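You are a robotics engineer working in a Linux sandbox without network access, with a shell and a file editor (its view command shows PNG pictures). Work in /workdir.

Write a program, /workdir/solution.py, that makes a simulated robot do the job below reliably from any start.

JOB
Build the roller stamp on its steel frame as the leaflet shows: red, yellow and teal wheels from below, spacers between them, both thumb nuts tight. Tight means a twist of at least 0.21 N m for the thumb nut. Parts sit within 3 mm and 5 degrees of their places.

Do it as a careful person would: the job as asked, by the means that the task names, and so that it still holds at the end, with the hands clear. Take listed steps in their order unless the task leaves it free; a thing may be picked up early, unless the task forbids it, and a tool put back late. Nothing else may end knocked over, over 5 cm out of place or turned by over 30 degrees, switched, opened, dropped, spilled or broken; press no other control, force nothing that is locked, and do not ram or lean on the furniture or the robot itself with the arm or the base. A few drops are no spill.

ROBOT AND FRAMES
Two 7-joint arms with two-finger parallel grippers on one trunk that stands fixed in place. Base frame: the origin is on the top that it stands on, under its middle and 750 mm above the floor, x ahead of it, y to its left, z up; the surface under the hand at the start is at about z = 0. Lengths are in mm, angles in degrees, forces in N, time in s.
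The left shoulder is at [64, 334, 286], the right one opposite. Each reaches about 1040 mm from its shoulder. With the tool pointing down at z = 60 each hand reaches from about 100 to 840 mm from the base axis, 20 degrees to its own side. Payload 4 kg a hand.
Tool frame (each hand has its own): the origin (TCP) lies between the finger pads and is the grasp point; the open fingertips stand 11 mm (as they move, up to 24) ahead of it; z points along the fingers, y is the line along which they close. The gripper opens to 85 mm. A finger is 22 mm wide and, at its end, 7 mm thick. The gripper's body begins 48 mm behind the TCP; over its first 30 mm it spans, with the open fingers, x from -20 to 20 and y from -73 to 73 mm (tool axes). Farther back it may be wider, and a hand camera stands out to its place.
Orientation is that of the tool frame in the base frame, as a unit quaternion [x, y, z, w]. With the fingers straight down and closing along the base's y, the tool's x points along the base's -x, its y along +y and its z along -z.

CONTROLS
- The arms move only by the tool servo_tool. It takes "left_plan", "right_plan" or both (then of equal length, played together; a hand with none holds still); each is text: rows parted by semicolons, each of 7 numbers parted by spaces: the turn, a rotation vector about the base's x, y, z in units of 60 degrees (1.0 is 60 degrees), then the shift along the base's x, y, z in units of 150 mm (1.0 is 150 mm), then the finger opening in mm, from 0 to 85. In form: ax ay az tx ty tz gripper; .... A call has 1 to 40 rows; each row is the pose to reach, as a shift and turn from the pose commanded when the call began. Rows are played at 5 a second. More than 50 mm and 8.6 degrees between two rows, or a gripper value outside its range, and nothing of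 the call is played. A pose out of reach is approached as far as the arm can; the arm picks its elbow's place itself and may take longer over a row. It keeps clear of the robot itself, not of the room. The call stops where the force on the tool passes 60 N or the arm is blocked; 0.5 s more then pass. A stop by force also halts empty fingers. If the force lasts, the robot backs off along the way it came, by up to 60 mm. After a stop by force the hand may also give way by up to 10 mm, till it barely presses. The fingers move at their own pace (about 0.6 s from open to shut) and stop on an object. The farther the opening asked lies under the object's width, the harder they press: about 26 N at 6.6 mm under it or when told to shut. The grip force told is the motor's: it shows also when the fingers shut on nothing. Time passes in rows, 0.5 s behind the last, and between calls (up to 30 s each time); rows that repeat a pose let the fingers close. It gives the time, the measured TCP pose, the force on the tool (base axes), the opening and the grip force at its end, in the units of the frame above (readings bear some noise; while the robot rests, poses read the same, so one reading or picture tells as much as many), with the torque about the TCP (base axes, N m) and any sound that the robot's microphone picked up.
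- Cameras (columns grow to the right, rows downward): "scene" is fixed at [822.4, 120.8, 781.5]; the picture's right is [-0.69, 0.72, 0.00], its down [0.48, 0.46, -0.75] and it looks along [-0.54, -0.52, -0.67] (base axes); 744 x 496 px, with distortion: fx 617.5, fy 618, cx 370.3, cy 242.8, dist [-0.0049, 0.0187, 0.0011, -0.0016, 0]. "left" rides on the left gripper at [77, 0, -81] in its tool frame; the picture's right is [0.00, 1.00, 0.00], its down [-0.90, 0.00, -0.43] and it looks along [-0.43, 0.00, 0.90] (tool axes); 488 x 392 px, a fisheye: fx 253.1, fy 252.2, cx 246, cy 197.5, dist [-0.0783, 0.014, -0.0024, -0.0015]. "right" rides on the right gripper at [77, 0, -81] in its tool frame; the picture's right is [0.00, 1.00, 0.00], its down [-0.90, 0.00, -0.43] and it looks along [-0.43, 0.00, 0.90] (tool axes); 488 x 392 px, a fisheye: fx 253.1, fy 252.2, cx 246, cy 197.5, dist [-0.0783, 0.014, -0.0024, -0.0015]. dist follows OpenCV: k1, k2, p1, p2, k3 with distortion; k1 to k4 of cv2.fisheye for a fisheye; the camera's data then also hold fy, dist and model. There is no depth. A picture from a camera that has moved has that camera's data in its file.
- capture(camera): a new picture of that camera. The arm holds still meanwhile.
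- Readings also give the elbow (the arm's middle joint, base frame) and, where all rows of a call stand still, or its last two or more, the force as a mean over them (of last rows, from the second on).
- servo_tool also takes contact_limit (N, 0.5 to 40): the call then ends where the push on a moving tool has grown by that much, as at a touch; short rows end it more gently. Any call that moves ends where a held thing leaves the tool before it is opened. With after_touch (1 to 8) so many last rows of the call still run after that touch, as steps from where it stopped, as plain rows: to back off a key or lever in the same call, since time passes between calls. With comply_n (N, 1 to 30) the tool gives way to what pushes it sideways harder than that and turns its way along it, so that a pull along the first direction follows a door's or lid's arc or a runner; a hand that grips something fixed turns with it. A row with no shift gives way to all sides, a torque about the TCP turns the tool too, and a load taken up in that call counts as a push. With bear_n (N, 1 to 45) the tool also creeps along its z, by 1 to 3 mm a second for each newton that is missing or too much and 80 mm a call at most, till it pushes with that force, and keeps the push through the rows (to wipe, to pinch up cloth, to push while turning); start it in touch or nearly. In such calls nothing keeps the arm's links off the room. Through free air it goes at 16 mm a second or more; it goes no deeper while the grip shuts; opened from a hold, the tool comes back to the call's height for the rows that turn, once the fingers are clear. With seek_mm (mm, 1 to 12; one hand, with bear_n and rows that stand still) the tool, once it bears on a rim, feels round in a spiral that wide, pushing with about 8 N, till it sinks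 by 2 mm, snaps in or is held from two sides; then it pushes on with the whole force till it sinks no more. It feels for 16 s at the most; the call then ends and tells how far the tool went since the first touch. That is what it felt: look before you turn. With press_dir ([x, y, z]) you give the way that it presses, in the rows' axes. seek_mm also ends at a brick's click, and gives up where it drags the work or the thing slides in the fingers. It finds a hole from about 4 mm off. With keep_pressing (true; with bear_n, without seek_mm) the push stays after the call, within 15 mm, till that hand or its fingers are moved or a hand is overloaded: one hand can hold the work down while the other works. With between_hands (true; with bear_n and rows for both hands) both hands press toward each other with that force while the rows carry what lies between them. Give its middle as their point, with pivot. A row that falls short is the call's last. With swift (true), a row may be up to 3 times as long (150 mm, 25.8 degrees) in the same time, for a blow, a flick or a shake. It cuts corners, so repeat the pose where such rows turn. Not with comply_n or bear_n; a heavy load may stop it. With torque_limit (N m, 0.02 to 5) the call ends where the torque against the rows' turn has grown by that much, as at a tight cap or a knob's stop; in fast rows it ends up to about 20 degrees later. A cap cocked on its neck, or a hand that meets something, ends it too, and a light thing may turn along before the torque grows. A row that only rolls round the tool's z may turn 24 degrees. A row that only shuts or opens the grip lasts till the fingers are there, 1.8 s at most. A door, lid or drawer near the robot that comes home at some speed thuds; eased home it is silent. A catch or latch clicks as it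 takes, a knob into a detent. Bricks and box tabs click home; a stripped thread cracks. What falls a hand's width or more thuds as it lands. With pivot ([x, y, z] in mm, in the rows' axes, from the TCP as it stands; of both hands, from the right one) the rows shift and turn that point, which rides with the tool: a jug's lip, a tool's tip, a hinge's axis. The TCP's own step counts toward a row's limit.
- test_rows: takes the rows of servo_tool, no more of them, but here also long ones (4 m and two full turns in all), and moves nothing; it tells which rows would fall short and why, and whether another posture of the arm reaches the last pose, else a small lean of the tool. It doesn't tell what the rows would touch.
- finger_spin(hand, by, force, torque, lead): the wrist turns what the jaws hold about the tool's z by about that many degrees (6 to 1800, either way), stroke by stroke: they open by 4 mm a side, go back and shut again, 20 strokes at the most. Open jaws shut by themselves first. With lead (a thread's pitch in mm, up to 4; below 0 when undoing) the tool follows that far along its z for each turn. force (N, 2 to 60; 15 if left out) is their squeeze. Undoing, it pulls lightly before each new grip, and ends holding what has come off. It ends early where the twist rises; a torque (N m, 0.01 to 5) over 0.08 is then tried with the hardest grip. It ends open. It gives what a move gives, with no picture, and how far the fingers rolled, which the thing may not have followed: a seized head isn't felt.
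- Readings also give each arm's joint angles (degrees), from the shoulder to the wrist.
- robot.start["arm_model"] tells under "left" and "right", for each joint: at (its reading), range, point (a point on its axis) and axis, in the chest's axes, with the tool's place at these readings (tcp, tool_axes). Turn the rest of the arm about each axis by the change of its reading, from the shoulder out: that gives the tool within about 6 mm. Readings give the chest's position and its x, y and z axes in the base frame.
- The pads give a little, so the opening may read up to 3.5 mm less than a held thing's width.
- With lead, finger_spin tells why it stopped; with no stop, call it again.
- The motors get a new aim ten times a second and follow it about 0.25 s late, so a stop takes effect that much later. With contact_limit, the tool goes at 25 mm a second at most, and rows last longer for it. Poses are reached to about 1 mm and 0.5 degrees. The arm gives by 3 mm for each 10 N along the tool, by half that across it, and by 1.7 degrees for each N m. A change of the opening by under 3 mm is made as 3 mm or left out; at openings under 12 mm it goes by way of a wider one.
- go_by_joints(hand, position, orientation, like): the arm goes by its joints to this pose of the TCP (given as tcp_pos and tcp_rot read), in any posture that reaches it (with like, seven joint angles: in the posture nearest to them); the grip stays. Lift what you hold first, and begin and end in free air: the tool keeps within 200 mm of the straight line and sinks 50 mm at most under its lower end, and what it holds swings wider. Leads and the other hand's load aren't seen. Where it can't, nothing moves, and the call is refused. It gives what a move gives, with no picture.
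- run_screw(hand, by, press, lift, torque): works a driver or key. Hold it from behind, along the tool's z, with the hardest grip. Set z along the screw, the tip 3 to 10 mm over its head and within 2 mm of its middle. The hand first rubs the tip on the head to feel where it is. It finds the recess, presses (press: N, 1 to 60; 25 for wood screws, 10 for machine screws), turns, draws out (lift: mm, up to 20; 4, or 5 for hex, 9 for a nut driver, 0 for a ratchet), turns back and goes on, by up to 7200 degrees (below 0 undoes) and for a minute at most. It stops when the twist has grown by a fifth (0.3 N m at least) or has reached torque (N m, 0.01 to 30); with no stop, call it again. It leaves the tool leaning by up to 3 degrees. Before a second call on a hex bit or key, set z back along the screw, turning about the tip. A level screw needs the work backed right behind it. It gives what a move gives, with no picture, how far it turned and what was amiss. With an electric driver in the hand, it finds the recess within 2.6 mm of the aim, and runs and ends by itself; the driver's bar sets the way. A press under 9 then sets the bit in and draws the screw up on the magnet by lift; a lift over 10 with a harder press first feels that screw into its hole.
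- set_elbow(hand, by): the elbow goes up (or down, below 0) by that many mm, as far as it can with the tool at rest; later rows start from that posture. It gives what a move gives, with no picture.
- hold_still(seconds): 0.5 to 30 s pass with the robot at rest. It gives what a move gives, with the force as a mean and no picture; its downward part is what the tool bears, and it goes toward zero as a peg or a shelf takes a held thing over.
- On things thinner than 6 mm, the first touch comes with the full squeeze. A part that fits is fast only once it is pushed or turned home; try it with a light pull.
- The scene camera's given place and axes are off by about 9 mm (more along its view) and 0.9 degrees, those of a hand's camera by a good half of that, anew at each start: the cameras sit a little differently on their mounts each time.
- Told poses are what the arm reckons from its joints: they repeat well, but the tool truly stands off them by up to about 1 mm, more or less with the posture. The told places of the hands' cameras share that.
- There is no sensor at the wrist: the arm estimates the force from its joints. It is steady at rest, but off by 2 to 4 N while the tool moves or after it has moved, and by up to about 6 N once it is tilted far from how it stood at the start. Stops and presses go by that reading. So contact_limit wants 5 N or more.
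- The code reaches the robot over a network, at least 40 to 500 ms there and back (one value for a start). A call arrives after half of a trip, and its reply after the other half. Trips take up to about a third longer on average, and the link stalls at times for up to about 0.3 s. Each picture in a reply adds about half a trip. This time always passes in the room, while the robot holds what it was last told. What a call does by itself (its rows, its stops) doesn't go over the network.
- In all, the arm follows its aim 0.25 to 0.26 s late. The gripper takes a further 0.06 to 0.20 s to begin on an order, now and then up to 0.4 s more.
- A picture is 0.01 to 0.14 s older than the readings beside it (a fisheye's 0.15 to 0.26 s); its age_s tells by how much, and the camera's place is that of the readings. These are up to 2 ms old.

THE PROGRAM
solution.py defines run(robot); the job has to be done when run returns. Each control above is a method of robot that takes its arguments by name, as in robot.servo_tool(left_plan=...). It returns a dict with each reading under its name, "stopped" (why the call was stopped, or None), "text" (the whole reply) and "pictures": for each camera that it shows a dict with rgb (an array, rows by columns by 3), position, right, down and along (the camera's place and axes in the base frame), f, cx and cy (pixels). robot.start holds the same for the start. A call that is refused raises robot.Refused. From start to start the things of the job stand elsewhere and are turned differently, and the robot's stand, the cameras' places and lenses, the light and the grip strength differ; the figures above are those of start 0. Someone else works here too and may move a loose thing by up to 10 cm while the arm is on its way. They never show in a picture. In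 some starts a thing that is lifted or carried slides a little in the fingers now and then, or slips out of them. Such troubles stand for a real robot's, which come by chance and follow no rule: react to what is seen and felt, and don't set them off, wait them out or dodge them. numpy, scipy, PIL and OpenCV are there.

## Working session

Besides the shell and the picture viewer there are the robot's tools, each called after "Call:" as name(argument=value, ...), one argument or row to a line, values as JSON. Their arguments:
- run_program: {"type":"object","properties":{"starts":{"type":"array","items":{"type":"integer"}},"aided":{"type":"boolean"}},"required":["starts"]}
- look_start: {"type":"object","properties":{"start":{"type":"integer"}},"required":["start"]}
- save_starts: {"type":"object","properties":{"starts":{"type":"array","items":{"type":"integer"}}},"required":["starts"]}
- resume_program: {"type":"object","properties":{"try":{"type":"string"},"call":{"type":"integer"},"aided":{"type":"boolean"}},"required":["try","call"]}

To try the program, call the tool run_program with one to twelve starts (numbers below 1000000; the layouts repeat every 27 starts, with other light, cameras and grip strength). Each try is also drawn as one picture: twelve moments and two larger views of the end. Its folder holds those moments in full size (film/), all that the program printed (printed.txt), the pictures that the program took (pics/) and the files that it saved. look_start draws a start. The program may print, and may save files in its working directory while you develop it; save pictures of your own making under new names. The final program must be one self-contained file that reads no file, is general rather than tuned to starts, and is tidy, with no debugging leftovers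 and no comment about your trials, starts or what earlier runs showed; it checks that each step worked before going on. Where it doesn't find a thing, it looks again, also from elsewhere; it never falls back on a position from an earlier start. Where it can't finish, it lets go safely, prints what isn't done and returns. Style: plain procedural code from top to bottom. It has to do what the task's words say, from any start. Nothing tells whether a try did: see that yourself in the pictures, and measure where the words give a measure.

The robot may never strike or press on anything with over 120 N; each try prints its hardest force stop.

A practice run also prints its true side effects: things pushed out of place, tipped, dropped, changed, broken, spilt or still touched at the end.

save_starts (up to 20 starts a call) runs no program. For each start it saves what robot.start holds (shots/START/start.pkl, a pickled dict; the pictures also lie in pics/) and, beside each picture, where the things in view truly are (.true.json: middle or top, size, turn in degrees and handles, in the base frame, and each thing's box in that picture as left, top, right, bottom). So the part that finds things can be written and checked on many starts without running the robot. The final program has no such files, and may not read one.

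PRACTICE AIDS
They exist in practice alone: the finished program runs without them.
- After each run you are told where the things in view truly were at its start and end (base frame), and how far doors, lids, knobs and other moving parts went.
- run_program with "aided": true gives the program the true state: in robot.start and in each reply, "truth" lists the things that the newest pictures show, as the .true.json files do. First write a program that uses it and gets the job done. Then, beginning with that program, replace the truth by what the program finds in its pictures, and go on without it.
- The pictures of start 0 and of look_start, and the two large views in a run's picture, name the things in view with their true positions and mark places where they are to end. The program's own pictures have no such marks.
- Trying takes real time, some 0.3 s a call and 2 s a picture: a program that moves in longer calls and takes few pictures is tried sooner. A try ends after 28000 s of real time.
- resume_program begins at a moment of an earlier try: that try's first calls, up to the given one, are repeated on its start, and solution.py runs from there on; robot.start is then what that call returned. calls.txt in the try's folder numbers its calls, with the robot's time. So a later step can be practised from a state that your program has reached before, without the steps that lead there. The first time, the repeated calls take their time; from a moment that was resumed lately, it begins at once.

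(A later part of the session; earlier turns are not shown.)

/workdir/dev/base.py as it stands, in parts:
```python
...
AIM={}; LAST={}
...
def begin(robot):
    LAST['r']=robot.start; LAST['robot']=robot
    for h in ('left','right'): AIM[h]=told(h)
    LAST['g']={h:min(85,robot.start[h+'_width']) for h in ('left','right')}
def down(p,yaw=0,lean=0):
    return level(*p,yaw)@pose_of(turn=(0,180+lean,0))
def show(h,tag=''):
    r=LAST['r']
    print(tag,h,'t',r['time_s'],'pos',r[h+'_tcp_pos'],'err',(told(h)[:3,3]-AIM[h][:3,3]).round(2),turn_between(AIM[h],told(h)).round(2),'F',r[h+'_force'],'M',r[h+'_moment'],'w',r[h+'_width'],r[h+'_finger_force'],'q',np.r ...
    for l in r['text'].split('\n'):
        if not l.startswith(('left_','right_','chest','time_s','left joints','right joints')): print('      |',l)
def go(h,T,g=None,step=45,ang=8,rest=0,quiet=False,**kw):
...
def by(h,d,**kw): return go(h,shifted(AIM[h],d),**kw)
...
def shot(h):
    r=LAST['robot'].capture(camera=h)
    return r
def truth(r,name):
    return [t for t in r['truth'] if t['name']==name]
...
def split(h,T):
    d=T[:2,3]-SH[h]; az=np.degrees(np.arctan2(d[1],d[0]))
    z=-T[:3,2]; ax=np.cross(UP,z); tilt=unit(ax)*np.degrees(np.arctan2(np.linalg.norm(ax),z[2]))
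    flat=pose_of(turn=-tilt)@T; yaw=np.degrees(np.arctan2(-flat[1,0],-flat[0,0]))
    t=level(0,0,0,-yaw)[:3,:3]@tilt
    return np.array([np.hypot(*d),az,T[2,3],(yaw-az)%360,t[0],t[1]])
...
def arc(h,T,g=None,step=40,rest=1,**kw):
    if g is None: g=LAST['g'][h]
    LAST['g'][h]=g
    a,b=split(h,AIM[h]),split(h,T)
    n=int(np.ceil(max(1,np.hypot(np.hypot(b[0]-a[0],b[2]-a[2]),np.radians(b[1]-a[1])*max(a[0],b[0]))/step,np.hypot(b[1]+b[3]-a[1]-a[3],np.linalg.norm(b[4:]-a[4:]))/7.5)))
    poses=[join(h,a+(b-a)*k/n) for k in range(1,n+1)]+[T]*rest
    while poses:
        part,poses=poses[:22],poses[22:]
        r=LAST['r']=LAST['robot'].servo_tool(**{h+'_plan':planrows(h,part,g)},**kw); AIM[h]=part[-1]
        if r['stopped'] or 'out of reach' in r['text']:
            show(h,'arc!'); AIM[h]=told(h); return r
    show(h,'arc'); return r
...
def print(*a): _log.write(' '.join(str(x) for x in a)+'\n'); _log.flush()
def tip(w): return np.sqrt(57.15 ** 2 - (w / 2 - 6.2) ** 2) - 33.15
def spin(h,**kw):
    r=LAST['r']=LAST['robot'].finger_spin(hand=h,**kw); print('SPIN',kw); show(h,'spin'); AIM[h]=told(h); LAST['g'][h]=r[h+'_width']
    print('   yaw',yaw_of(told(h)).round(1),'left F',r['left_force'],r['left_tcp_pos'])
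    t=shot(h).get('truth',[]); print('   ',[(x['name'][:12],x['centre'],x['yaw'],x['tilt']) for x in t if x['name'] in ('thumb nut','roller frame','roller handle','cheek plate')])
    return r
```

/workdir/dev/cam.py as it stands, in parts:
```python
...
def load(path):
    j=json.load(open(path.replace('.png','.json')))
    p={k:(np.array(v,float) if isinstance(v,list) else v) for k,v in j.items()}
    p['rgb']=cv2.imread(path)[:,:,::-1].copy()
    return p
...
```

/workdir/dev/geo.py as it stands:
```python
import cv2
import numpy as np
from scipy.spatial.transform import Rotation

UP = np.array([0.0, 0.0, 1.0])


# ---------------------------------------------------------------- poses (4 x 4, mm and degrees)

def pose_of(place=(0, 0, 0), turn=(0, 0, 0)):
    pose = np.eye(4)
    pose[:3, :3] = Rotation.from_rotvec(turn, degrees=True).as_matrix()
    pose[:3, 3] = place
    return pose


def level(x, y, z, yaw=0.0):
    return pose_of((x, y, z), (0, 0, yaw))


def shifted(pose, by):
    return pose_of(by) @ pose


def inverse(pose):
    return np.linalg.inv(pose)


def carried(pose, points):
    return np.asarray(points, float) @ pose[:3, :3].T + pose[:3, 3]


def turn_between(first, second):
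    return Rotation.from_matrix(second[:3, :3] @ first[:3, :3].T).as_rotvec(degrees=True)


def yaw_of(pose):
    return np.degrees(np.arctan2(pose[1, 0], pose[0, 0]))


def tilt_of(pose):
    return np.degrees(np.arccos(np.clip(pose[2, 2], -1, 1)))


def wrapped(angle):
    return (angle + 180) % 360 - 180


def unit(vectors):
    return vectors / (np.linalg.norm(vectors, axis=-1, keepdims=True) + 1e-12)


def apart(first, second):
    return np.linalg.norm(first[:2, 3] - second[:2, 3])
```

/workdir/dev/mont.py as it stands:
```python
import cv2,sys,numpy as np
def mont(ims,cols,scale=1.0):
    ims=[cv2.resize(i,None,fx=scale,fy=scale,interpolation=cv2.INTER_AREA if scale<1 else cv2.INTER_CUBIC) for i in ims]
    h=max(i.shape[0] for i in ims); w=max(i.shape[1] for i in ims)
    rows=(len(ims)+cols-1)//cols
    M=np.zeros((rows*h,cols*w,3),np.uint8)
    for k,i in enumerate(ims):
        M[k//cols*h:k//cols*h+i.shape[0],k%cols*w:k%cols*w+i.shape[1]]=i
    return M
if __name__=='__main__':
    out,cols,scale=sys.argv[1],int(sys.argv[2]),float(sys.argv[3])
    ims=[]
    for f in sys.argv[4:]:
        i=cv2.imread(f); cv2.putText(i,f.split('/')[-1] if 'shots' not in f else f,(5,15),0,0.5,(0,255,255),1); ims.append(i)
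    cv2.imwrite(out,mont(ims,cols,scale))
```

```bash
cd /workdir; python3 - <<'E'
s=open('dev/base.py').read()
s=s.replace("    a,b=split(h,AIM[h]),split(h,T)\n","    a,b=split(h,AIM[h]),split(h,T)\n    q=LAST['r'][h+'_joint angles']; g7=180+q[6]*(1 if h=='right' else -1); a[3]=g7+wrapped(a[3]-g7)\n")
s=s.replace("'q',np.round(r[h+'_joint angles']).astype(int).tolist(),","'Q',np.round(r[h+'_joint angles']).astype(int).tolist(),'elb',int(r[h+'_elbow'][2]),")
open('dev/base.py','w').write(s)
E
cat > solution.py <<'E'
exec(open('/workdir/dev/base.py').read())
def run(robot):
    robot.start=robot.hold_still(seconds=0.5)
    begin(robot)
    h='right'
    by(h,(0,0,40),g=44)
    arc(h,down((332,-286,135),230),rest=2); shot(h)
    r=LAST['r']=robot.set_elbow(hand=h,by=200); show(h,'elbow')
    go(h,down((332,-286,72+3+tip(29)),230),contact_limit=8)
    for k in range(4):
        r=spin(h,by=1800,lead=1.25,torque=0.35)
        if r['stopped']: break
    shot('scene'); shot('left')
    r=spin(h,by=180,lead=1.25,torque=0.35)
    by(h,(0,0,40),g=44)
    arc(h,down((327.5,-398,135),210),rest=2); shot(h)
    go(h,down((327.5,-398,65+3+tip(29)),210),contact_limit=8)
    for t in (0.25,0.35,0.45,0.6,0.8,1.0,1.5):
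        r=spin(h,by=180,lead=1.25,torque=t)
E
```

```text
(no output)
```

Call:
resume_program(
  try="013_start9",
  call=295,
  aided=true,
)

```text
start 9: the program ran to its end; ended at 967 s after 34 calls; force stops 0; side effects: roller handle is still touched; roller nut2 is still touched; picture: runs/015_start9/film.png
truly, at the start (base frame, mm): roller frame middle [179.0, -354.0, 39.0], turned 107.0 degrees; red pattern wheel middle [255.0, -575.0, 14.0], turned -38.0 degrees; yellow pattern wheel middle [134.0, -632.0, 14.0], turned 37.0 degrees; teal pattern wheel middle [215.0, -667.0, 14.0], turned -13.0 degrees; spacer middle [289.0, -718.0, 13.0], turned -113.0 degrees; spacer middle [313.0, -661.0, 13.0], turned -113.0 degrees; ink roller middle [340.0, -598.0, 35.0], turned -113.0 degrees; roller handle middle [261.0, -155.0, 35.0], turned -87.0 degrees; cheek plate middle [182.0, -88.0, 20.0], turned 79.0 degrees; thumb nut middle [339.0, -160.0, 15.0], turned -101.0 degrees; thumb nut middle [368.0, -94.0, 15.0], turned -19.0 degrees; leaflet middle [-68.0, -624.0, 133.0], turned 88.0 degrees; wheel board middle [235.0, -621.0, 4.0], turned 67.0 degrees; blue pattern wheel middle [174.0, -540.0, 14.0], turned -13.0 degrees; handle board middle [260.0, -103.0, 9.0], turned 79.0 degrees
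truly, at the end (base frame, mm): roller frame middle [323.0, -336.0, 39.0], turned 85.0 degrees; red pattern wheel middle [318.0, -389.0, 11.0], turned -3.0 degrees; yellow pattern wheel middle [319.0, -390.0, 32.0], turned 77.0 degrees; teal pattern wheel middle [319.0, -390.0, 53.0], turned 26.0 degrees; roller handle middle [329.0, -256.0, 32.0], turned 87.0 degrees; cheek plate middle [324.0, -337.0, 62.0], turned 84.0 degrees; thumb nut middle [329.0, -278.0, 72.0], turned 161.0 degrees; thumb nut middle [318.0, -390.0, 72.0], turned 171.0 degrees; handle board middle [260.0, -103.0, 9.0], turned 79.0 degrees; blue pattern wheel middle [174.0, -540.0, 14.0], turned -13.0 degrees; wheel board middle [235.0, -621.0, 4.0], turned 67.0 degrees; napkin middle [159.0, 188.0, 20.0], its own corners [[187.0, 268.0, 0.0], [286.0, 162.0, 0.0], [122.0, 57.0, 0.0], [19.0, 144.0, 0.0]], 36% lying open; leaflet middle [-68.0, -624.0, 133.0], turned 88.0 degrees
```

```bash
cd /workdir; dev/lg runs/015_start9/log.txt 450; ls runs/015_start9/pics | tail -56 | grep png; tail -3 runs/015_start9/calls.txt
```

```text
go right t 658.4 pos [328.2, -398.8, 136.2]  F [-0.5, 0.1, 3.3] M [-0.11, -0.07, -0.11] w 45.2 0.1 Q [48, 32, 87, 133, -42, 52, -142] elb 637 
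arc right t 667.5 pos [332.5, -285.5, 135.1]  F [0.0, -0.1, 3.0] M [0.14, -0.03, 0.03] w 45.2 0.0 Q [24, 12, 18, 132, -6, 37, 49] elb 697 
elbow right t 669.3 pos [332.5, -285.6, 135.1]  F [-0.3, -0.2, 2.9] M [0.13, -0.06, 0.02] w 45.2 0.0 Q [24, 12, 18, 132, -6, 37, 48] elb 697 
      | right hand out of reach, approached as far as the arm can: row 1
go right t 671.6 pos [332.4, -286.1, 98.4]  F [0.1, 0.0, 2.2] M [0.04, -0.08, -0.13] w 44.8 0.1 Q [21, 18, 15, 135, -10, 28, 52] elb 685 
SPIN {'by': 1800, 'lead': 1.25, 'torque': 0.35}
spin right t 738.0 pos [331.5, -286.2, 95.1]  F [0.4, 0.0, 4.4] M [-0.01, 0.12, -0.26] w 42.0 0.0 Q [66, 51, 93, 137, -60, 64, -175] elb 543 
      | fingers rolled: 1010.0
      | strokes: 6
   yaw 119.9 left F [0.3, -0.8, -0.3] [329.7, -203.7, 38.2]
    [('roller frame', [329.0, -344.0, 39.0], 88.0, 0), ('roller handl', [331.0, -264.0, 32.0], 90.0, 0), ('cheek plate', [330.0, -345.0, 62.0], 88.0, 1), ('thumb nut', [331.0, -286.0, 75.0], -38.0, 0), ('thumb nut', [327.0, -398.0, 72.0], 174.0, 0)]
SPIN {'by': 1800, 'lead': 1.25, 'torque': 0.35}
spin right t 827.7 pos [332.1, -285.7, 90.4]  F [-1.0, -1.1, 3.0] M [0.04, -0.1, -0.28] w 41.6 0.0 Q [61, 35, 73, 136, -51, 45, -116] elb 625 the twist at the wrist rose to the torque asked for
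      | fingers rolled: 883.0
      | strokes: 8
   yaw -166.1 left F [-0.4, -2.1, -2.0] [329.4, -203.7, 38.0]
    [('roller frame', [329.0, -344.0, 39.0], 88.0, 0), ('roller handl', [331.0, -264.0, 32.0], 90.0, 0), ('cheek plate', [330.0, -345.0, 62.0], 87.0, 0), ('thumb nut', [332.0, -286.0, 72.0], 171.0, 0), ('thumb nut', [327.0, -398.0, 72.0], 174.0, 0)]
SPIN {'by': 180, 'lead': 1.25, 'torque': 0.35}
spin right t 841.3 pos [332.2, -285.7, 90.4]  F [-2.5, -1.4, 2.6] M [0.06, -0.33, -0.04] w 41.6 0.1 Q [61, 36, 74, 136, -52, 46, -121] elb 621 the twist at the wrist rose to the torque asked for
      | fingers rolled: 1.0
      | strokes: 2
   yaw -172.4 left F [0.4, -1.0, -3.0] [329.7, -203.6, 38.0]
    [('roller frame', [330.0, -344.0, 39.0], 88.0, 0), ('roller handl', [331.0, -264.0, 32.0], 91.0, 0), ('cheek plate', [330.0, -345.0, 62.0], 87.0, 0), ('thumb nut', [332.0, -286.0, 72.0], 165.0, 0), ('thumb nut', [328.0, -398.0, 72.0], 174.0, 0)]
go right t 843.4 pos [331.9, -285.8, 129.9]  F [-2.6, -0.3, 3.3] M [-0.02, -0.32, -0.22] w 44.8 0.1 Q [69, 32, 84, 133, -42, 51, -129] elb 639 
arc right t 851.0 pos [327.2, -397.5, 135.3]  F [-0.7, -0.8, 3.0] M [0.19, -0.02, -0.35] w 44.8 0.0 Q [10, 12, 30, 132, -10, 37, 56] elb 695 
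go right t 854.2 pos [327.1, -398.0, 91.2]  F [-0.4, 1.8, 2.6] M [-0.26, 0.09, -0.2] w 44.8 0.1 Q [5, 20, 24, 136, -18, 27, 64] elb 681 
SPIN {'by': 180, 'lead': 1.25, 'torque': 0.25}
spin right t 866.3 pos [326.9, -397.4, 90.0]  F [-1.3, -1.7, 4.0] M [0.13, 0.05, -0.12] w 43.6 0.0 Q [8, 20, 28, 136, -20, 28, 52] elb 679 the twist at the wrist rose to the torque asked for
      | fingers rolled: 12.0
      | strokes: 2
   yaw 15.9 left F [-0.5, -0.7, -0.6] [329.4, -203.7, 38.0]
    [('roller frame', [328.0, -344.0, 39.0], 87.0, 0), ('roller handl', [330.0, -264.0, 32.0], 90.0, 0), ('cheek plate', [329.0, -345.0, 62.0], 87.0, 0), ('thumb nut', [331.0, -286.0, 72.0], 164.0, 0), ('thumb nut', [326.0, -398.0, 72.0], 174.0, 0)]
SPIN {'by': 180, 'lead': 1.25, 'torque': 0.35}
spin right t 878.6 pos [326.6, -396.9, 89.9]  F [0.4, -0.9, 2.1] M [0.07, 0.18, -0.2] w 41.6 0.1 Q [8, 20, 27, 136, -20, 28, 50] elb 679 the twist at the wrist rose to the torque asked for
      | fingers rolled: 1.0
      | strokes: 2
   yaw 14.4 left F [-1.1, -2.2, -1.3] [329.3, -203.6, 38.0]
    [('roller frame', [327.0, -344.0, 39.0], 87.0, 0), ('roller handl', [330.0, -263.0, 32.0], 90.0, 0), ('cheek plate', [328.0, -344.0, 62.0], 86.0, 0), ('thumb nut', [330.0, -286.0, 72.0], 164.0, 0), ('thumb nut', [324.0, -398.0, 72.0], 173.0, 0)]
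SPIN {'by': 180, 'lead': 1.25, 'torque': 0.45}
spin right t 891.0 pos [326.4, -396.4, 90.3]  F [-1.7, -1.9, 2.1] M [0.26, -0.06, 0.02] w 41.6 0.1 Q [8, 20, 27, 136, -20, 28, 48] elb 679 the twist at the wrist rose to the torque asked for
      | fingers rolled: 1.0
      | strokes: 2
   yaw 12.9 left F [-0.9, -0.1, -1.7] [329.4, -203.7, 37.9]
    [('roller frame', [325.0, -343.0, 39.0], 86.0, 0), ('roller handl', [329.0, -263.0, 32.0], 89.0, 0), ('cheek plate', [326.0, -344.0, 62.0], 86.0, 0), ('thumb nut', [329.0, -286.0, 72.0], 163.0, 0), ('thumb nut', [321.0, -397.0, 72.0], 172.0, 0)]
SPIN {'by': 180, 'lead': 1.25, 'torque': 0.6}
spin right t 908.7 pos [319.6, -399.7, 90.4]  F [-1.4, -0.5, 3.2] M [0.03, 0.0, -0.25] w 41.6 0.1 Q [15, 21, 38, 137, -27, 28, 7] elb 677 the twist at the wrist rose to the torque asked for
      | fingers rolled: 109.0
      | strokes: 3
   yaw -38.3 left F [-2.3, 0.9, 0.6] [329.0, -203.6, 38.2]
    [('roller frame', [318.0, -340.0, 39.0], 83.0, 0), ('roller handl', [326.0, -260.0, 32.0], 86.0, 0), ('cheek plate', [319.0, -341.0, 62.0], 83.0, 0), ('thumb nut', [325.0, -283.0, 72.0], 160.0, 0), ('thumb nut', [312.0, -394.0, 72.0], 170.0, 0)]
SPIN {'by': 180, 'lead': 1.25, 'torque': 0.8}
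spin right t 943.2 pos [322.8, -406.4, 93.7]  F [0.1, 0.0, 4.1] M [-0.1, 0.09, -0.03] w 42.4 0.1 Q [15, 21, 40, 137, -28, 29, -11] elb 677 it turns too hard, or the strokes slip, at about 0.44 N m
      | fingers rolled: 104.0
      | strokes: 4
   yaw -57.8 left F [0.6, -0.5, 1.3] [329.4, -203.7, 38.1]
    [('roller frame', [319.0, -337.0, 39.0], 83.0, 0), ('roller handl', [327.0, -257.0, 32.0], 86.0, 0), ('cheek plate', [320.0, -338.0, 62.0], 83.0, 0), ('thumb nut', [326.0, -279.0, 72.0], 160.0, 0), ('thumb nut', [313.0, -391.0, 72.0], 170.0, 0)]
SPIN {'by': 180, 'lead': 1.25, 'torque': 1.0}
spin right t 963.4 pos [324.3, -413.6, 94.8]  F [-1.4, -2.0, 3.1] M [-0.08, -0.22, -0.25] w 12.8 0.1 Q [19, 22, 46, 137, -31, 30, -30] elb 673 it turns too hard, or the strokes slip, at about 0.03 N m
      | fingers rolled: 20.0
      | strokes: 3
   yaw -82.1 left F [0.1, 0.7, -0.9] [329.0, -203.5, 38.0]
    [('roller frame', [320.0, -336.0, 39.0], 84.0, 0), ('roller handl', [327.0, -257.0, 32.0], 87.0, 0), ('cheek plate', [320.0, -337.0, 62.0], 83.0, 0), ('thumb nut', [326.0, -279.0, 72.0], 161.0, 0), ('thumb nut', [314.0, -390.0, 72.0], 170.0, 0)]
SPIN {'by': 180, 'lead': 1.25, 'torque': 1.5}
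spin right t 966.6 pos [324.3, -413.8, 94.7]  F [-1.8, -1.1, 2.7] M [-0.17, -0.37, -0.14] w 0.0 29.8 Q [19, 22, 46, 137, -31, 30, -30] elb 674 the jaws are shut, and hold nothing
      | fingers rolled: 0.0
      | strokes: 0
   yaw -82.6 left F [1.4, 1.4, -2.2] [330.6, -203.1, 38.0]
    [('roller frame', [323.0, -336.0, 39.0], 85.0, 0), ('roller handl', [329.0, -256.0, 32.0], 87.0, 0), ('cheek plate', [324.0, -337.0, 62.0], 84.0, 0), ('thumb nut', [329.0, -278.0, 72.0], 161.0, 0), ('thumb nut', [318.0, -390.0, 72.0], 171.0, 0)]
351_right.png
356_right.png
361_right.png
364_right.png
365_scene.png
366_left.png
368_right.png
372_right.png
375_right.png
378_right.png
380_right.png
382_right.png
385_right.png
387_right.png
389_right.png
327 963.8 s capture
328 966.6 s finger_spin
329 967.0 s capture
```

```bash
cd /workdir; sed -n 296,312p runs/015_start9/calls.txt; python3 dev/mont.py dev/m1.png 3 1.2 runs/015_start9/pics/365_scene.png runs/015_start9/pics/366_left.png runs/015_start9/pics/364_right.png runs/015_start9/pics/356_right.png runs/013_start9/pics/333_left.png runs/013_start9/pics/339_left.png
cat > solution.py <<'E'
exec(open('/workdir/dev/base.py').read())
def run(robot):
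    robot.start=robot.hold_still(seconds=0.5)
    begin(robot)
    h='right'
    for t in (0.12,0.21,0.28,0.35,0.45,0.6):
        r=spin(h,by=-30,lead=-1.25,torque=t)
        if not r['stopped']: break
    by(h,(0,0,0),g=44)
    by(h,(0,0,40),g=44)
    arc(h,down((327.5,-398,135),180),rest=2); print(truth(shot(h),'thumb nut'))
    go(h,down((327.5,-398,65+3+tip(29)),180),contact_limit=8)
    for t in (0.12,0.21,0.28,0.35,0.45,0.6):
        r=spin(h,by=-30,lead=-1.25,torque=t)
        if not r['stopped']: break
E
```

```text
296 657.3 s hold_still
297 658.4 s servo_tool
298 663.6 s servo_tool
299 667.5 s servo_tool
300 667.9 s capture
301 669.3 s set_elbow
302 671.6 s servo_tool
303 738.0 s finger_spin
304 738.4 s capture
305 827.7 s finger_spin
306 828.1 s capture
307 828.6 s capture
308 829.2 s capture
309 841.3 s finger_spin
310 841.7 s capture
311 843.4 s servo_tool
312 848.7 s servo_tool
```

View /workdir/dev/m1.png

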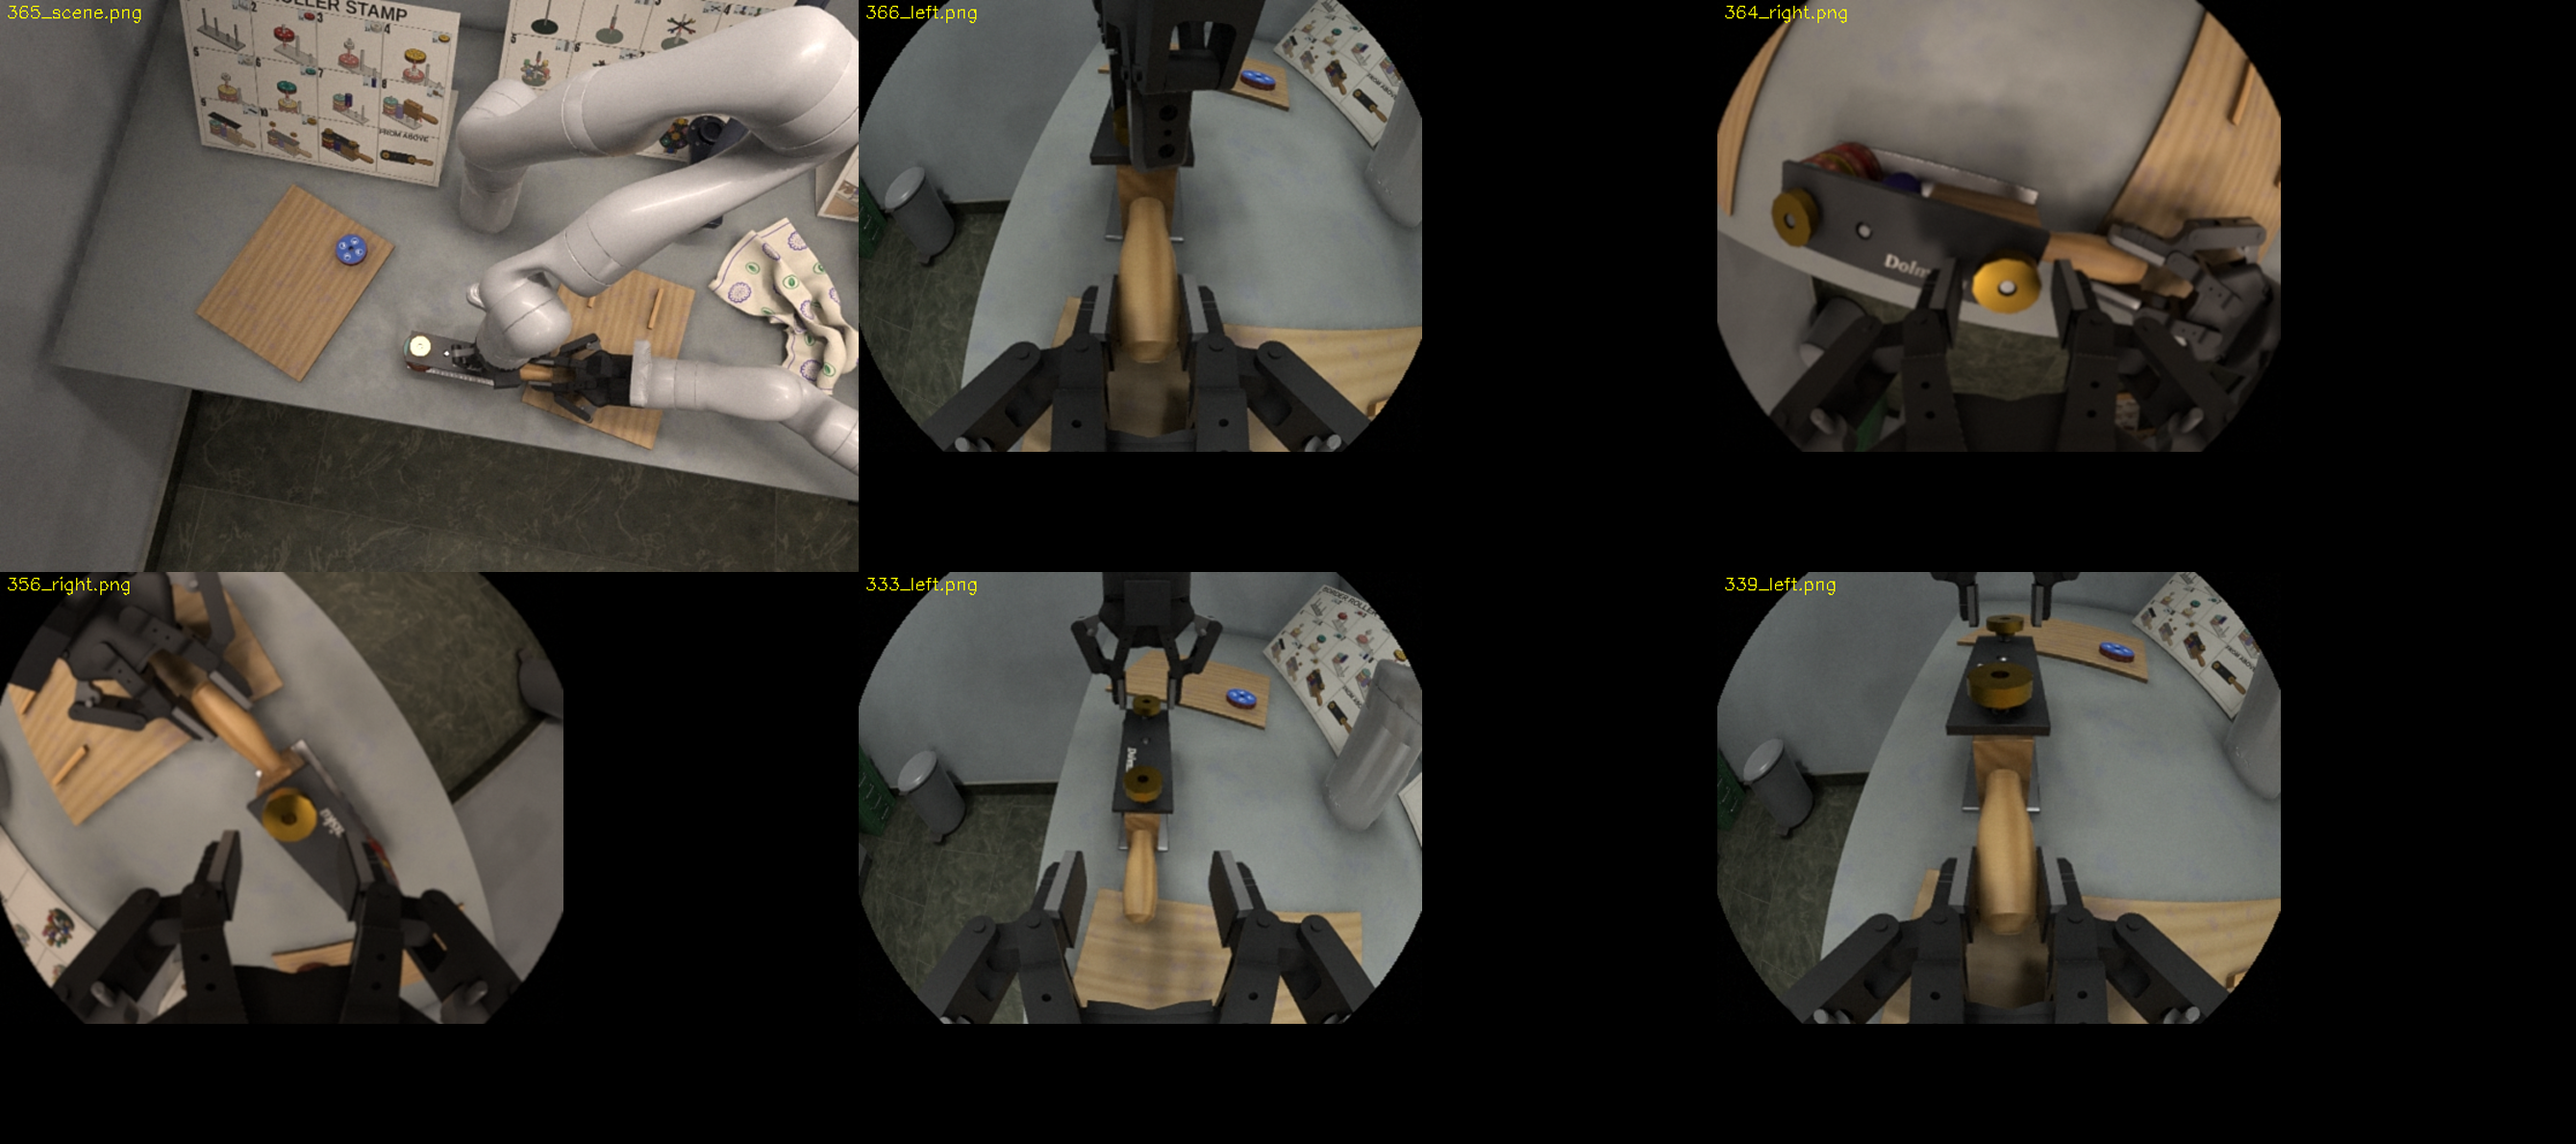

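Call:
resume_program(
  try="015_start9",
  call=308,
  aided=true,
)

```text
start 9: the program ran to its end; ended at 895 s after 16 calls; force stops 0; side effects: roller handle is still touched; picture: runs/016_start9/film.png
truly, at the start (base frame, mm): roller frame middle [179.0, -354.0, 39.0], turned 107.0 degrees; red pattern wheel middle [255.0, -575.0, 14.0], turned -38.0 degrees; yellow pattern wheel middle [134.0, -632.0, 14.0], turned 37.0 degrees; teal pattern wheel middle [215.0, -667.0, 14.0], turned -13.0 degrees; spacer middle [289.0, -718.0, 13.0], turned -113.0 degrees; spacer middle [313.0, -661.0, 13.0], turned -113.0 degrees; ink roller middle [340.0, -598.0, 35.0], turned -113.0 degrees; roller handle middle [261.0, -155.0, 35.0], turned -87.0 degrees; cheek plate middle [182.0, -88.0, 20.0], turned 79.0 degrees; thumb nut middle [339.0, -160.0, 15.0], turned -101.0 degrees; thumb nut middle [368.0, -94.0, 15.0], turned -19.0 degrees; leaflet middle [-68.0, -624.0, 133.0], turned 88.0 degrees; wheel board middle [235.0, -621.0, 4.0], turned 67.0 degrees; blue pattern wheel middle [174.0, -540.0, 14.0], turned -13.0 degrees; handle board middle [260.0, -103.0, 9.0], turned 79.0 degrees
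truly, at the end (base frame, mm): roller frame middle [329.0, -344.0, 39.0], turned 87.0 degrees; red pattern wheel middle [326.0, -398.0, 11.0], turned 0.0 degrees; yellow pattern wheel middle [327.0, -398.0, 32.0], turned 79.0 degrees; teal pattern wheel middle [327.0, -398.0, 53.0], turned 28.0 degrees; ink roller middle [328.0, -357.0, 32.0], turned -25.0 degrees; roller handle middle [330.0, -264.0, 32.0], turned 90.0 degrees; cheek plate middle [329.0, -345.0, 62.0], turned 87.0 degrees; thumb nut middle [331.0, -286.0, 72.0], turned -152.0 degrees; thumb nut middle [326.0, -398.0, 72.0], turned -157.0 degrees; handle board middle [260.0, -103.0, 9.0], turned 79.0 degrees; blue pattern wheel middle [174.0, -540.0, 14.0], turned -13.0 degrees; wheel board middle [235.0, -621.0, 4.0], turned 67.0 degrees; napkin middle [159.0, 188.0, 20.0], its own corners [[187.0, 268.0, 0.0], [286.0, 162.0, 0.0], [122.0, 57.0, 0.0], [19.0, 144.0, 0.0]], 36% lying open; leaflet middle [-68.0, -624.0, 133.0], turned 88.0 degrees
```

```bash
cd /workdir; dev/lg runs/016_start9/log.txt 450
```

```text
SPIN {'by': -30, 'lead': -1.25, 'torque': 0.12}
spin right t 842.7 pos [331.9, -285.7, 90.0]  F [-0.8, 0.7, 2.8] M [-0.05, -0.14, -0.2] w 41.6 0.0 Q [61, 35, 73, 136, -51, 45, -116] elb 626 the twist at the wrist rose to the torque asked for
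      | fingers rolled: 0.0
      | strokes: 2
   yaw -165.8 left F [0.6, -0.8, -1.6] [329.6, -203.7, 38.0]
    [('roller frame', [329.0, -344.0, 39.0], 87.0, 0), ('roller handl', [330.0, -264.0, 32.0], 90.0, 0), ('cheek plate', [329.0, -345.0, 62.0], 87.0, 0), ('thumb nut', [331.0, -286.0, 72.0], 173.0, 0), ('thumb nut', [326.0, -398.0, 72.0], 174.0, 0)]
SPIN {'by': -30, 'lead': -1.25, 'torque': 0.21}
spin right t 855.5 pos [331.9, -285.5, 90.0]  F [-2.3, 2.7, 2.9] M [-0.45, -0.27, -0.22] w 41.6 0.0 Q [60, 34, 71, 136, -50, 43, -111] elb 630 the twist at the wrist rose to the torque asked for
      | fingers rolled: -2.0
      | strokes: 2
   yaw -159.5 left F [-0.1, -0.4, -1.1] [329.6, -203.8, 38.0]
    [('roller frame', [328.0, -344.0, 39.0], 87.0, 0), ('roller handl', [330.0, -264.0, 32.0], 90.0, 0), ('cheek plate', [329.0, -345.0, 62.0], 87.0, 0), ('thumb nut', [331.0, -286.0, 72.0], 179.0, 0), ('thumb nut', [326.0, -398.0, 72.0], 174.0, 0)]
SPIN {'by': -30, 'lead': -1.25, 'torque': 0.28}
spin right t 863.0 pos [331.8, -286.1, 90.1]  F [-1.2, 0.4, 2.5] M [-0.06, -0.09, -0.1] w 41.6 0.1 Q [53, 27, 58, 136, -41, 36, -92] elb 657 
      | fingers rolled: -30.0
      | strokes: 1
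   yaw -129.7 left F [-0.8, -0.6, -0.6] [329.5, -203.7, 38.2]
    [('roller frame', [328.0, -344.0, 39.0], 87.0, 0), ('roller handl', [330.0, -264.0, 32.0], 90.0, 0), ('cheek plate', [329.0, -345.0, 62.0], 87.0, 0), ('thumb nut', [331.0, -286.0, 72.0], -152.0, 0), ('thumb nut', [326.0, -398.0, 72.0], 174.0, 0)]
go right t 865.1 pos [331.7, -285.6, 90.0]  F [-1.1, -0.8, 3.2] M [0.02, -0.04, -0.17] w 44.8 0.1 Q [53, 27, 58, 136, -41, 36, -92] elb 657 
go right t 866.2 pos [331.9, -285.4, 130.5]  F [-0.9, 0.3, 2.8] M [-0.22, 0.09, -0.36] w 44.8 0.0 Q [62, 22, 68, 133, -30, 42, -102] elb 674 
arc right t 871.1 pos [328.1, -397.1, 135.5]  F [-1.2, -0.2, 2.1] M [0.12, 0.05, -0.19] w 44.8 0.1 Q [13, 13, 32, 132, -11, 38, 28] elb 695 
[{'name': 'thumb nut', 'centre': [331.0, -286.0, 72.0], 'yaw': -152.0, 'tilt': 0, 'foot_top_z': [65.0, 79.0]}, {'name': 'thumb nut', 'centre': [326.0, -398.0, 72.0], 'yaw': 174.0, 'tilt': 0, 'foot_top_z': [65.0, 79.0]}]
go right t 874.3 pos [327.9, -397.2, 91.3]  F [-3.2, -1.1, 2.4] M [0.03, -0.3, -0.2] w 44.8 0.0 Q [9, 20, 29, 136, -21, 28, 37] elb 678 
SPIN {'by': -30, 'lead': -1.25, 'torque': 0.12}
spin right t 888.1 pos [328.8, -397.3, 91.5]  F [-1.8, -1.2, 3.7] M [0.09, -0.19, -0.23] w 44.8 0.1 Q [5, 20, 24, 135, -17, 28, 48] elb 681 the twist at the wrist rose to the torque asked for
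      | fingers rolled: -2.0
      | strokes: 2
   yaw 15.2 left F [0.8, 0.9, -1.6] [329.5, -203.7, 38.2]
    [('roller frame', [329.0, -344.0, 39.0], 87.0, 0), ('roller handl', [330.0, -264.0, 32.0], 90.0, 0), ('cheek plate', [329.0, -345.0, 62.0], 87.0, 0), ('thumb nut', [331.0, -286.0, 72.0], -152.0, 0), ('thumb nut', [326.0, -398.0, 72.0], 173.0, 0)]
SPIN {'by': -30, 'lead': -1.25, 'torque': 0.21}
spin right t 894.4 pos [328.2, -396.3, 91.4]  F [-0.3, -0.9, 1.6] M [0.09, -0.13, -0.22] w 41.6 0.0 Q [-5, 19, 11, 135, -8, 26, 68] elb 682 
      | fingers rolled: -30.0
      | strokes: 1
   yaw 45.0 left F [0.9, 0.3, -2.0] [329.5, -203.8, 38.1]
    [('roller frame', [329.0, -344.0, 39.0], 87.0, 0), ('roller handl', [330.0, -264.0, 32.0], 90.0, 0), ('cheek plate', [329.0, -345.0, 62.0], 87.0, 0), ('thumb nut', [331.0, -286.0, 72.0], -152.0, 0), ('thumb nut', [326.0, -398.0, 72.0], -157.0, 0)]
```

```bash
cd /workdir; cat > dev/lay.py <<'E'
import json,glob,numpy as np
def layout(s):
    out={}
    for f in glob.glob(f'/workdir/shots/{s}/pics/*.true.json'):
        j=json.load(open(f)); j=j if isinstance(j,list) else j['things']
        for t in j: out[(t['name'],tuple(t.get('centre',[])))]=t
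    return list(out.values())
if __name__=='__main__':
    known=('roller frame','pattern wheel','spacer','ink roller','roller handle','cheek plate','thumb nut','board')
    for s in range(27):
        print(s,[(t['name'],[int(v) for v in t['centre']],[int(v) for v in t.get('size',[])]) for t in layout(s) if not any(k in t['name'] for k in known) and t['name']!='leaflet'])
E
python3 dev/lay.py | cut -c1-220
cat > solution.py <<'E'
exec(open('/workdir/dev/base.py').read())
import json
def over(p,yaw,height):
    c,s=np.cos(np.radians(yaw)),np.sin(np.radians(yaw)); k=76-0.14*height
    return down((p[0]+k*c,p[1]+k*s,height-81),yaw)
def run(robot):
    begin(robot); out=[]
    for h,views,park in (('left',[((240,-110),0,320),((230,-130),90,280),((210,-130),180,320),((240,-300),170,260)],(400,180,250)),
                         ('right',[((240,-620),0,320),((240,-620),90,280),((220,-620),180,320),((270,-350),180,260),((270,-350),90,300)],(300,-680,250))):
        for p,yaw,H in views:
            arc(h,over(p,yaw,H),g=85,rest=2); r=shot(h); out.append(r.get('truth'))
        arc(h,down(park,90 if h=='right' else 120))
    json.dump(out,open('truth.json','w'))
E
```

```text
0 []
1 []
2 []
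3 []
4 []
5 []
6 []
7 []
8 []
9 []
10 []
11 []
12 []
13 []
14 []
15 []
16 []
17 []
18 []
19 []
20 []
21 []
22 []
23 []
24 []
25 []
26 []
```

Call:
run_program(
  starts=[0,8],
  aided=true,
)

```text
start 0: the program ran to its end; ended at 43 s after 20 calls; force stops 0; side effects: none; picture: runs/017_start0/film.png
truly, at the start (base frame, mm): roller frame middle [168.0, -327.0, 39.0], turned 84.0 degrees; red pattern wheel middle [224.0, -563.0, 14.0], turned -7.0 degrees; yellow pattern wheel middle [150.0, -674.0, 14.0], turned 68.0 degrees; teal pattern wheel middle [238.0, -662.0, 14.0], turned 18.0 degrees; spacer middle [327.0, -668.0, 13.0], turned -82.0 degrees; spacer middle [319.0, -607.0, 13.0], turned -82.0 degrees; ink roller middle [329.0, -562.0, 35.0], turned 26.0 degrees; roller handle middle [257.0, -232.0, 27.0], turned -97.0 degrees; cheek plate middle [145.0, -95.0, 20.0], turned 92.0 degrees; thumb nut middle [315.0, -128.0, 15.0], turned -88.0 degrees; thumb nut middle [318.0, -29.0, 15.0], turned 2.0 degrees; wheel board middle [231.0, -613.0, 4.0], turned 98.0 degrees; leaflet middle [-63.0, -690.0, 133.0], turned 84.0 degrees; blue pattern wheel middle [137.0, -575.0, 14.0], turned 18.0 degrees; handle board middle [225.0, -91.0, 9.0], turned 92.0 degrees
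truly, at the end (base frame, mm): roller frame middle [168.0, -327.0, 39.0], turned 84.0 degrees; red pattern wheel middle [224.0, -563.0, 14.0], turned -7.0 degrees; yellow pattern wheel middle [150.0, -674.0, 14.0], turned 68.0 degrees; teal pattern wheel middle [238.0, -662.0, 14.0], turned 18.0 degrees; spacer middle [327.0, -668.0, 13.0], turned -82.0 degrees; spacer middle [319.0, -607.0, 13.0], turned -82.0 degrees; ink roller middle [329.0, -562.0, 35.0], turned 26.0 degrees; roller handle middle [257.0, -232.0, 27.0], turned -97.0 degrees; cheek plate middle [145.0, -95.0, 20.0], turned 92.0 degrees; thumb nut middle [315.0, -128.0, 15.0], turned -88.0 degrees; thumb nut middle [318.0, -29.0, 15.0], turned 2.0 degrees; wheel board middle [231.0, -613.0, 4.0], turned 98.0 degrees; blue pattern wheel middle [137.0, -575.0, 14.0], turned 18.0 degrees; napkin middle [159.0, 188.0, 20.0], its own corners [[187.0, 268.0, 0.0], [286.0, 162.0, 0.0], [122.0, 57.0, 0.0], [19.0, 144.0, 0.0]], 36% lying open; leaflet middle [-63.0, -690.0, 133.0], turned 84.0 degrees; handle board middle [225.0, -91.0, 9.0], turned 92.0 degrees

start 8: the program ran to its end; ended at 39 s after 20 calls; force stops 0; side effects: none; picture: runs/017_start8/film.png
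truly, at the start (base frame, mm): roller frame middle [195.0, -349.0, 39.0], turned 87.0 degrees; red pattern wheel middle [238.0, -550.0, 14.0], turned -6.0 degrees; yellow pattern wheel middle [166.0, -663.0, 14.0], turned 69.0 degrees; teal pattern wheel middle [253.0, -649.0, 14.0], turned 19.0 degrees; spacer middle [343.0, -653.0, 13.0], turned -81.0 degrees; spacer middle [333.0, -592.0, 13.0], turned -81.0 degrees; ink roller middle [316.0, -539.0, 35.0], turned 130.0 degrees; roller handle middle [81.0, -186.0, 14.0], turned -98.0 degrees; cheek plate middle [181.0, -81.0, 20.0], turned 84.0 degrees; thumb nut middle [335.0, -129.0, 15.0], turned -117.0 degrees; thumb nut middle [352.0, -59.0, 15.0], turned -96.0 degrees; blue pattern wheel middle [151.0, -564.0, 14.0], turned 19.0 degrees; wheel board middle [246.0, -600.0, 4.0], turned 99.0 degrees; handle board middle [260.0, -89.0, 9.0], turned 84.0 degrees; leaflet middle [-136.0, -622.0, 133.0], turned 80.0 degrees
truly, at the end (base frame, mm): roller frame middle [195.0, -349.0, 39.0], turned 87.0 degrees; red pattern wheel middle [238.0, -550.0, 14.0], turned -6.0 degrees; yellow pattern wheel middle [166.0, -663.0, 14.0], turned 69.0 degrees; teal pattern wheel middle [253.0, -649.0, 14.0], turned 19.0 degrees; spacer middle [343.0, -653.0, 13.0], turned -81.0 degrees; spacer middle [333.0, -592.0, 13.0], turned -81.0 degrees; ink roller middle [316.0, -539.0, 35.0], turned 130.0 degrees; roller handle middle [81.0, -186.0, 14.0], turned -98.0 degrees; cheek plate middle [181.0, -81.0, 20.0], turned 84.0 degrees; thumb nut middle [335.0, -129.0, 15.0], turned -117.0 degrees; thumb nut middle [352.0, -59.0, 15.0], turned -96.0 degrees; wheel board middle [246.0, -600.0, 4.0], turned 99.0 degrees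; blue pattern wheel middle [151.0, -564.0, 14.0], turned 19.0 degrees; napkin middle [159.0, 188.0, 20.0], its own corners [[187.0, 268.0, 0.0], [286.0, 162.0, 0.0], [122.0, 57.0, 0.0], [19.0, 144.0, 0.0]], 36% lying open; handle board middle [260.0, -89.0, 9.0], turned 84.0 degrees; round printing block middle [160.0, 430.0, 23.0], turned -90.0 degrees
```

```bash
cd /workdir; ls runs/017_start8/pics | grep png | tr '\n' ' '; grep -c '!' runs/017_start*/log.txt; python3 dev/mont.py dev/m1.png 5 0.8 $(ls runs/017_start8/pics/*.png | grep -v 000_) $(ls runs/017_start0/pics/*.png | grep -v 000_)
```

```text
000_left.png 000_right.png 000_scene.png 002_left.png 005_left.png 007_left.png 010_left.png 014_right.png 016_right.png 019_right.png 021_right.png 024_right.png runs/017_start0/log.txt:0
runs/017_start8/log.txt:0
```

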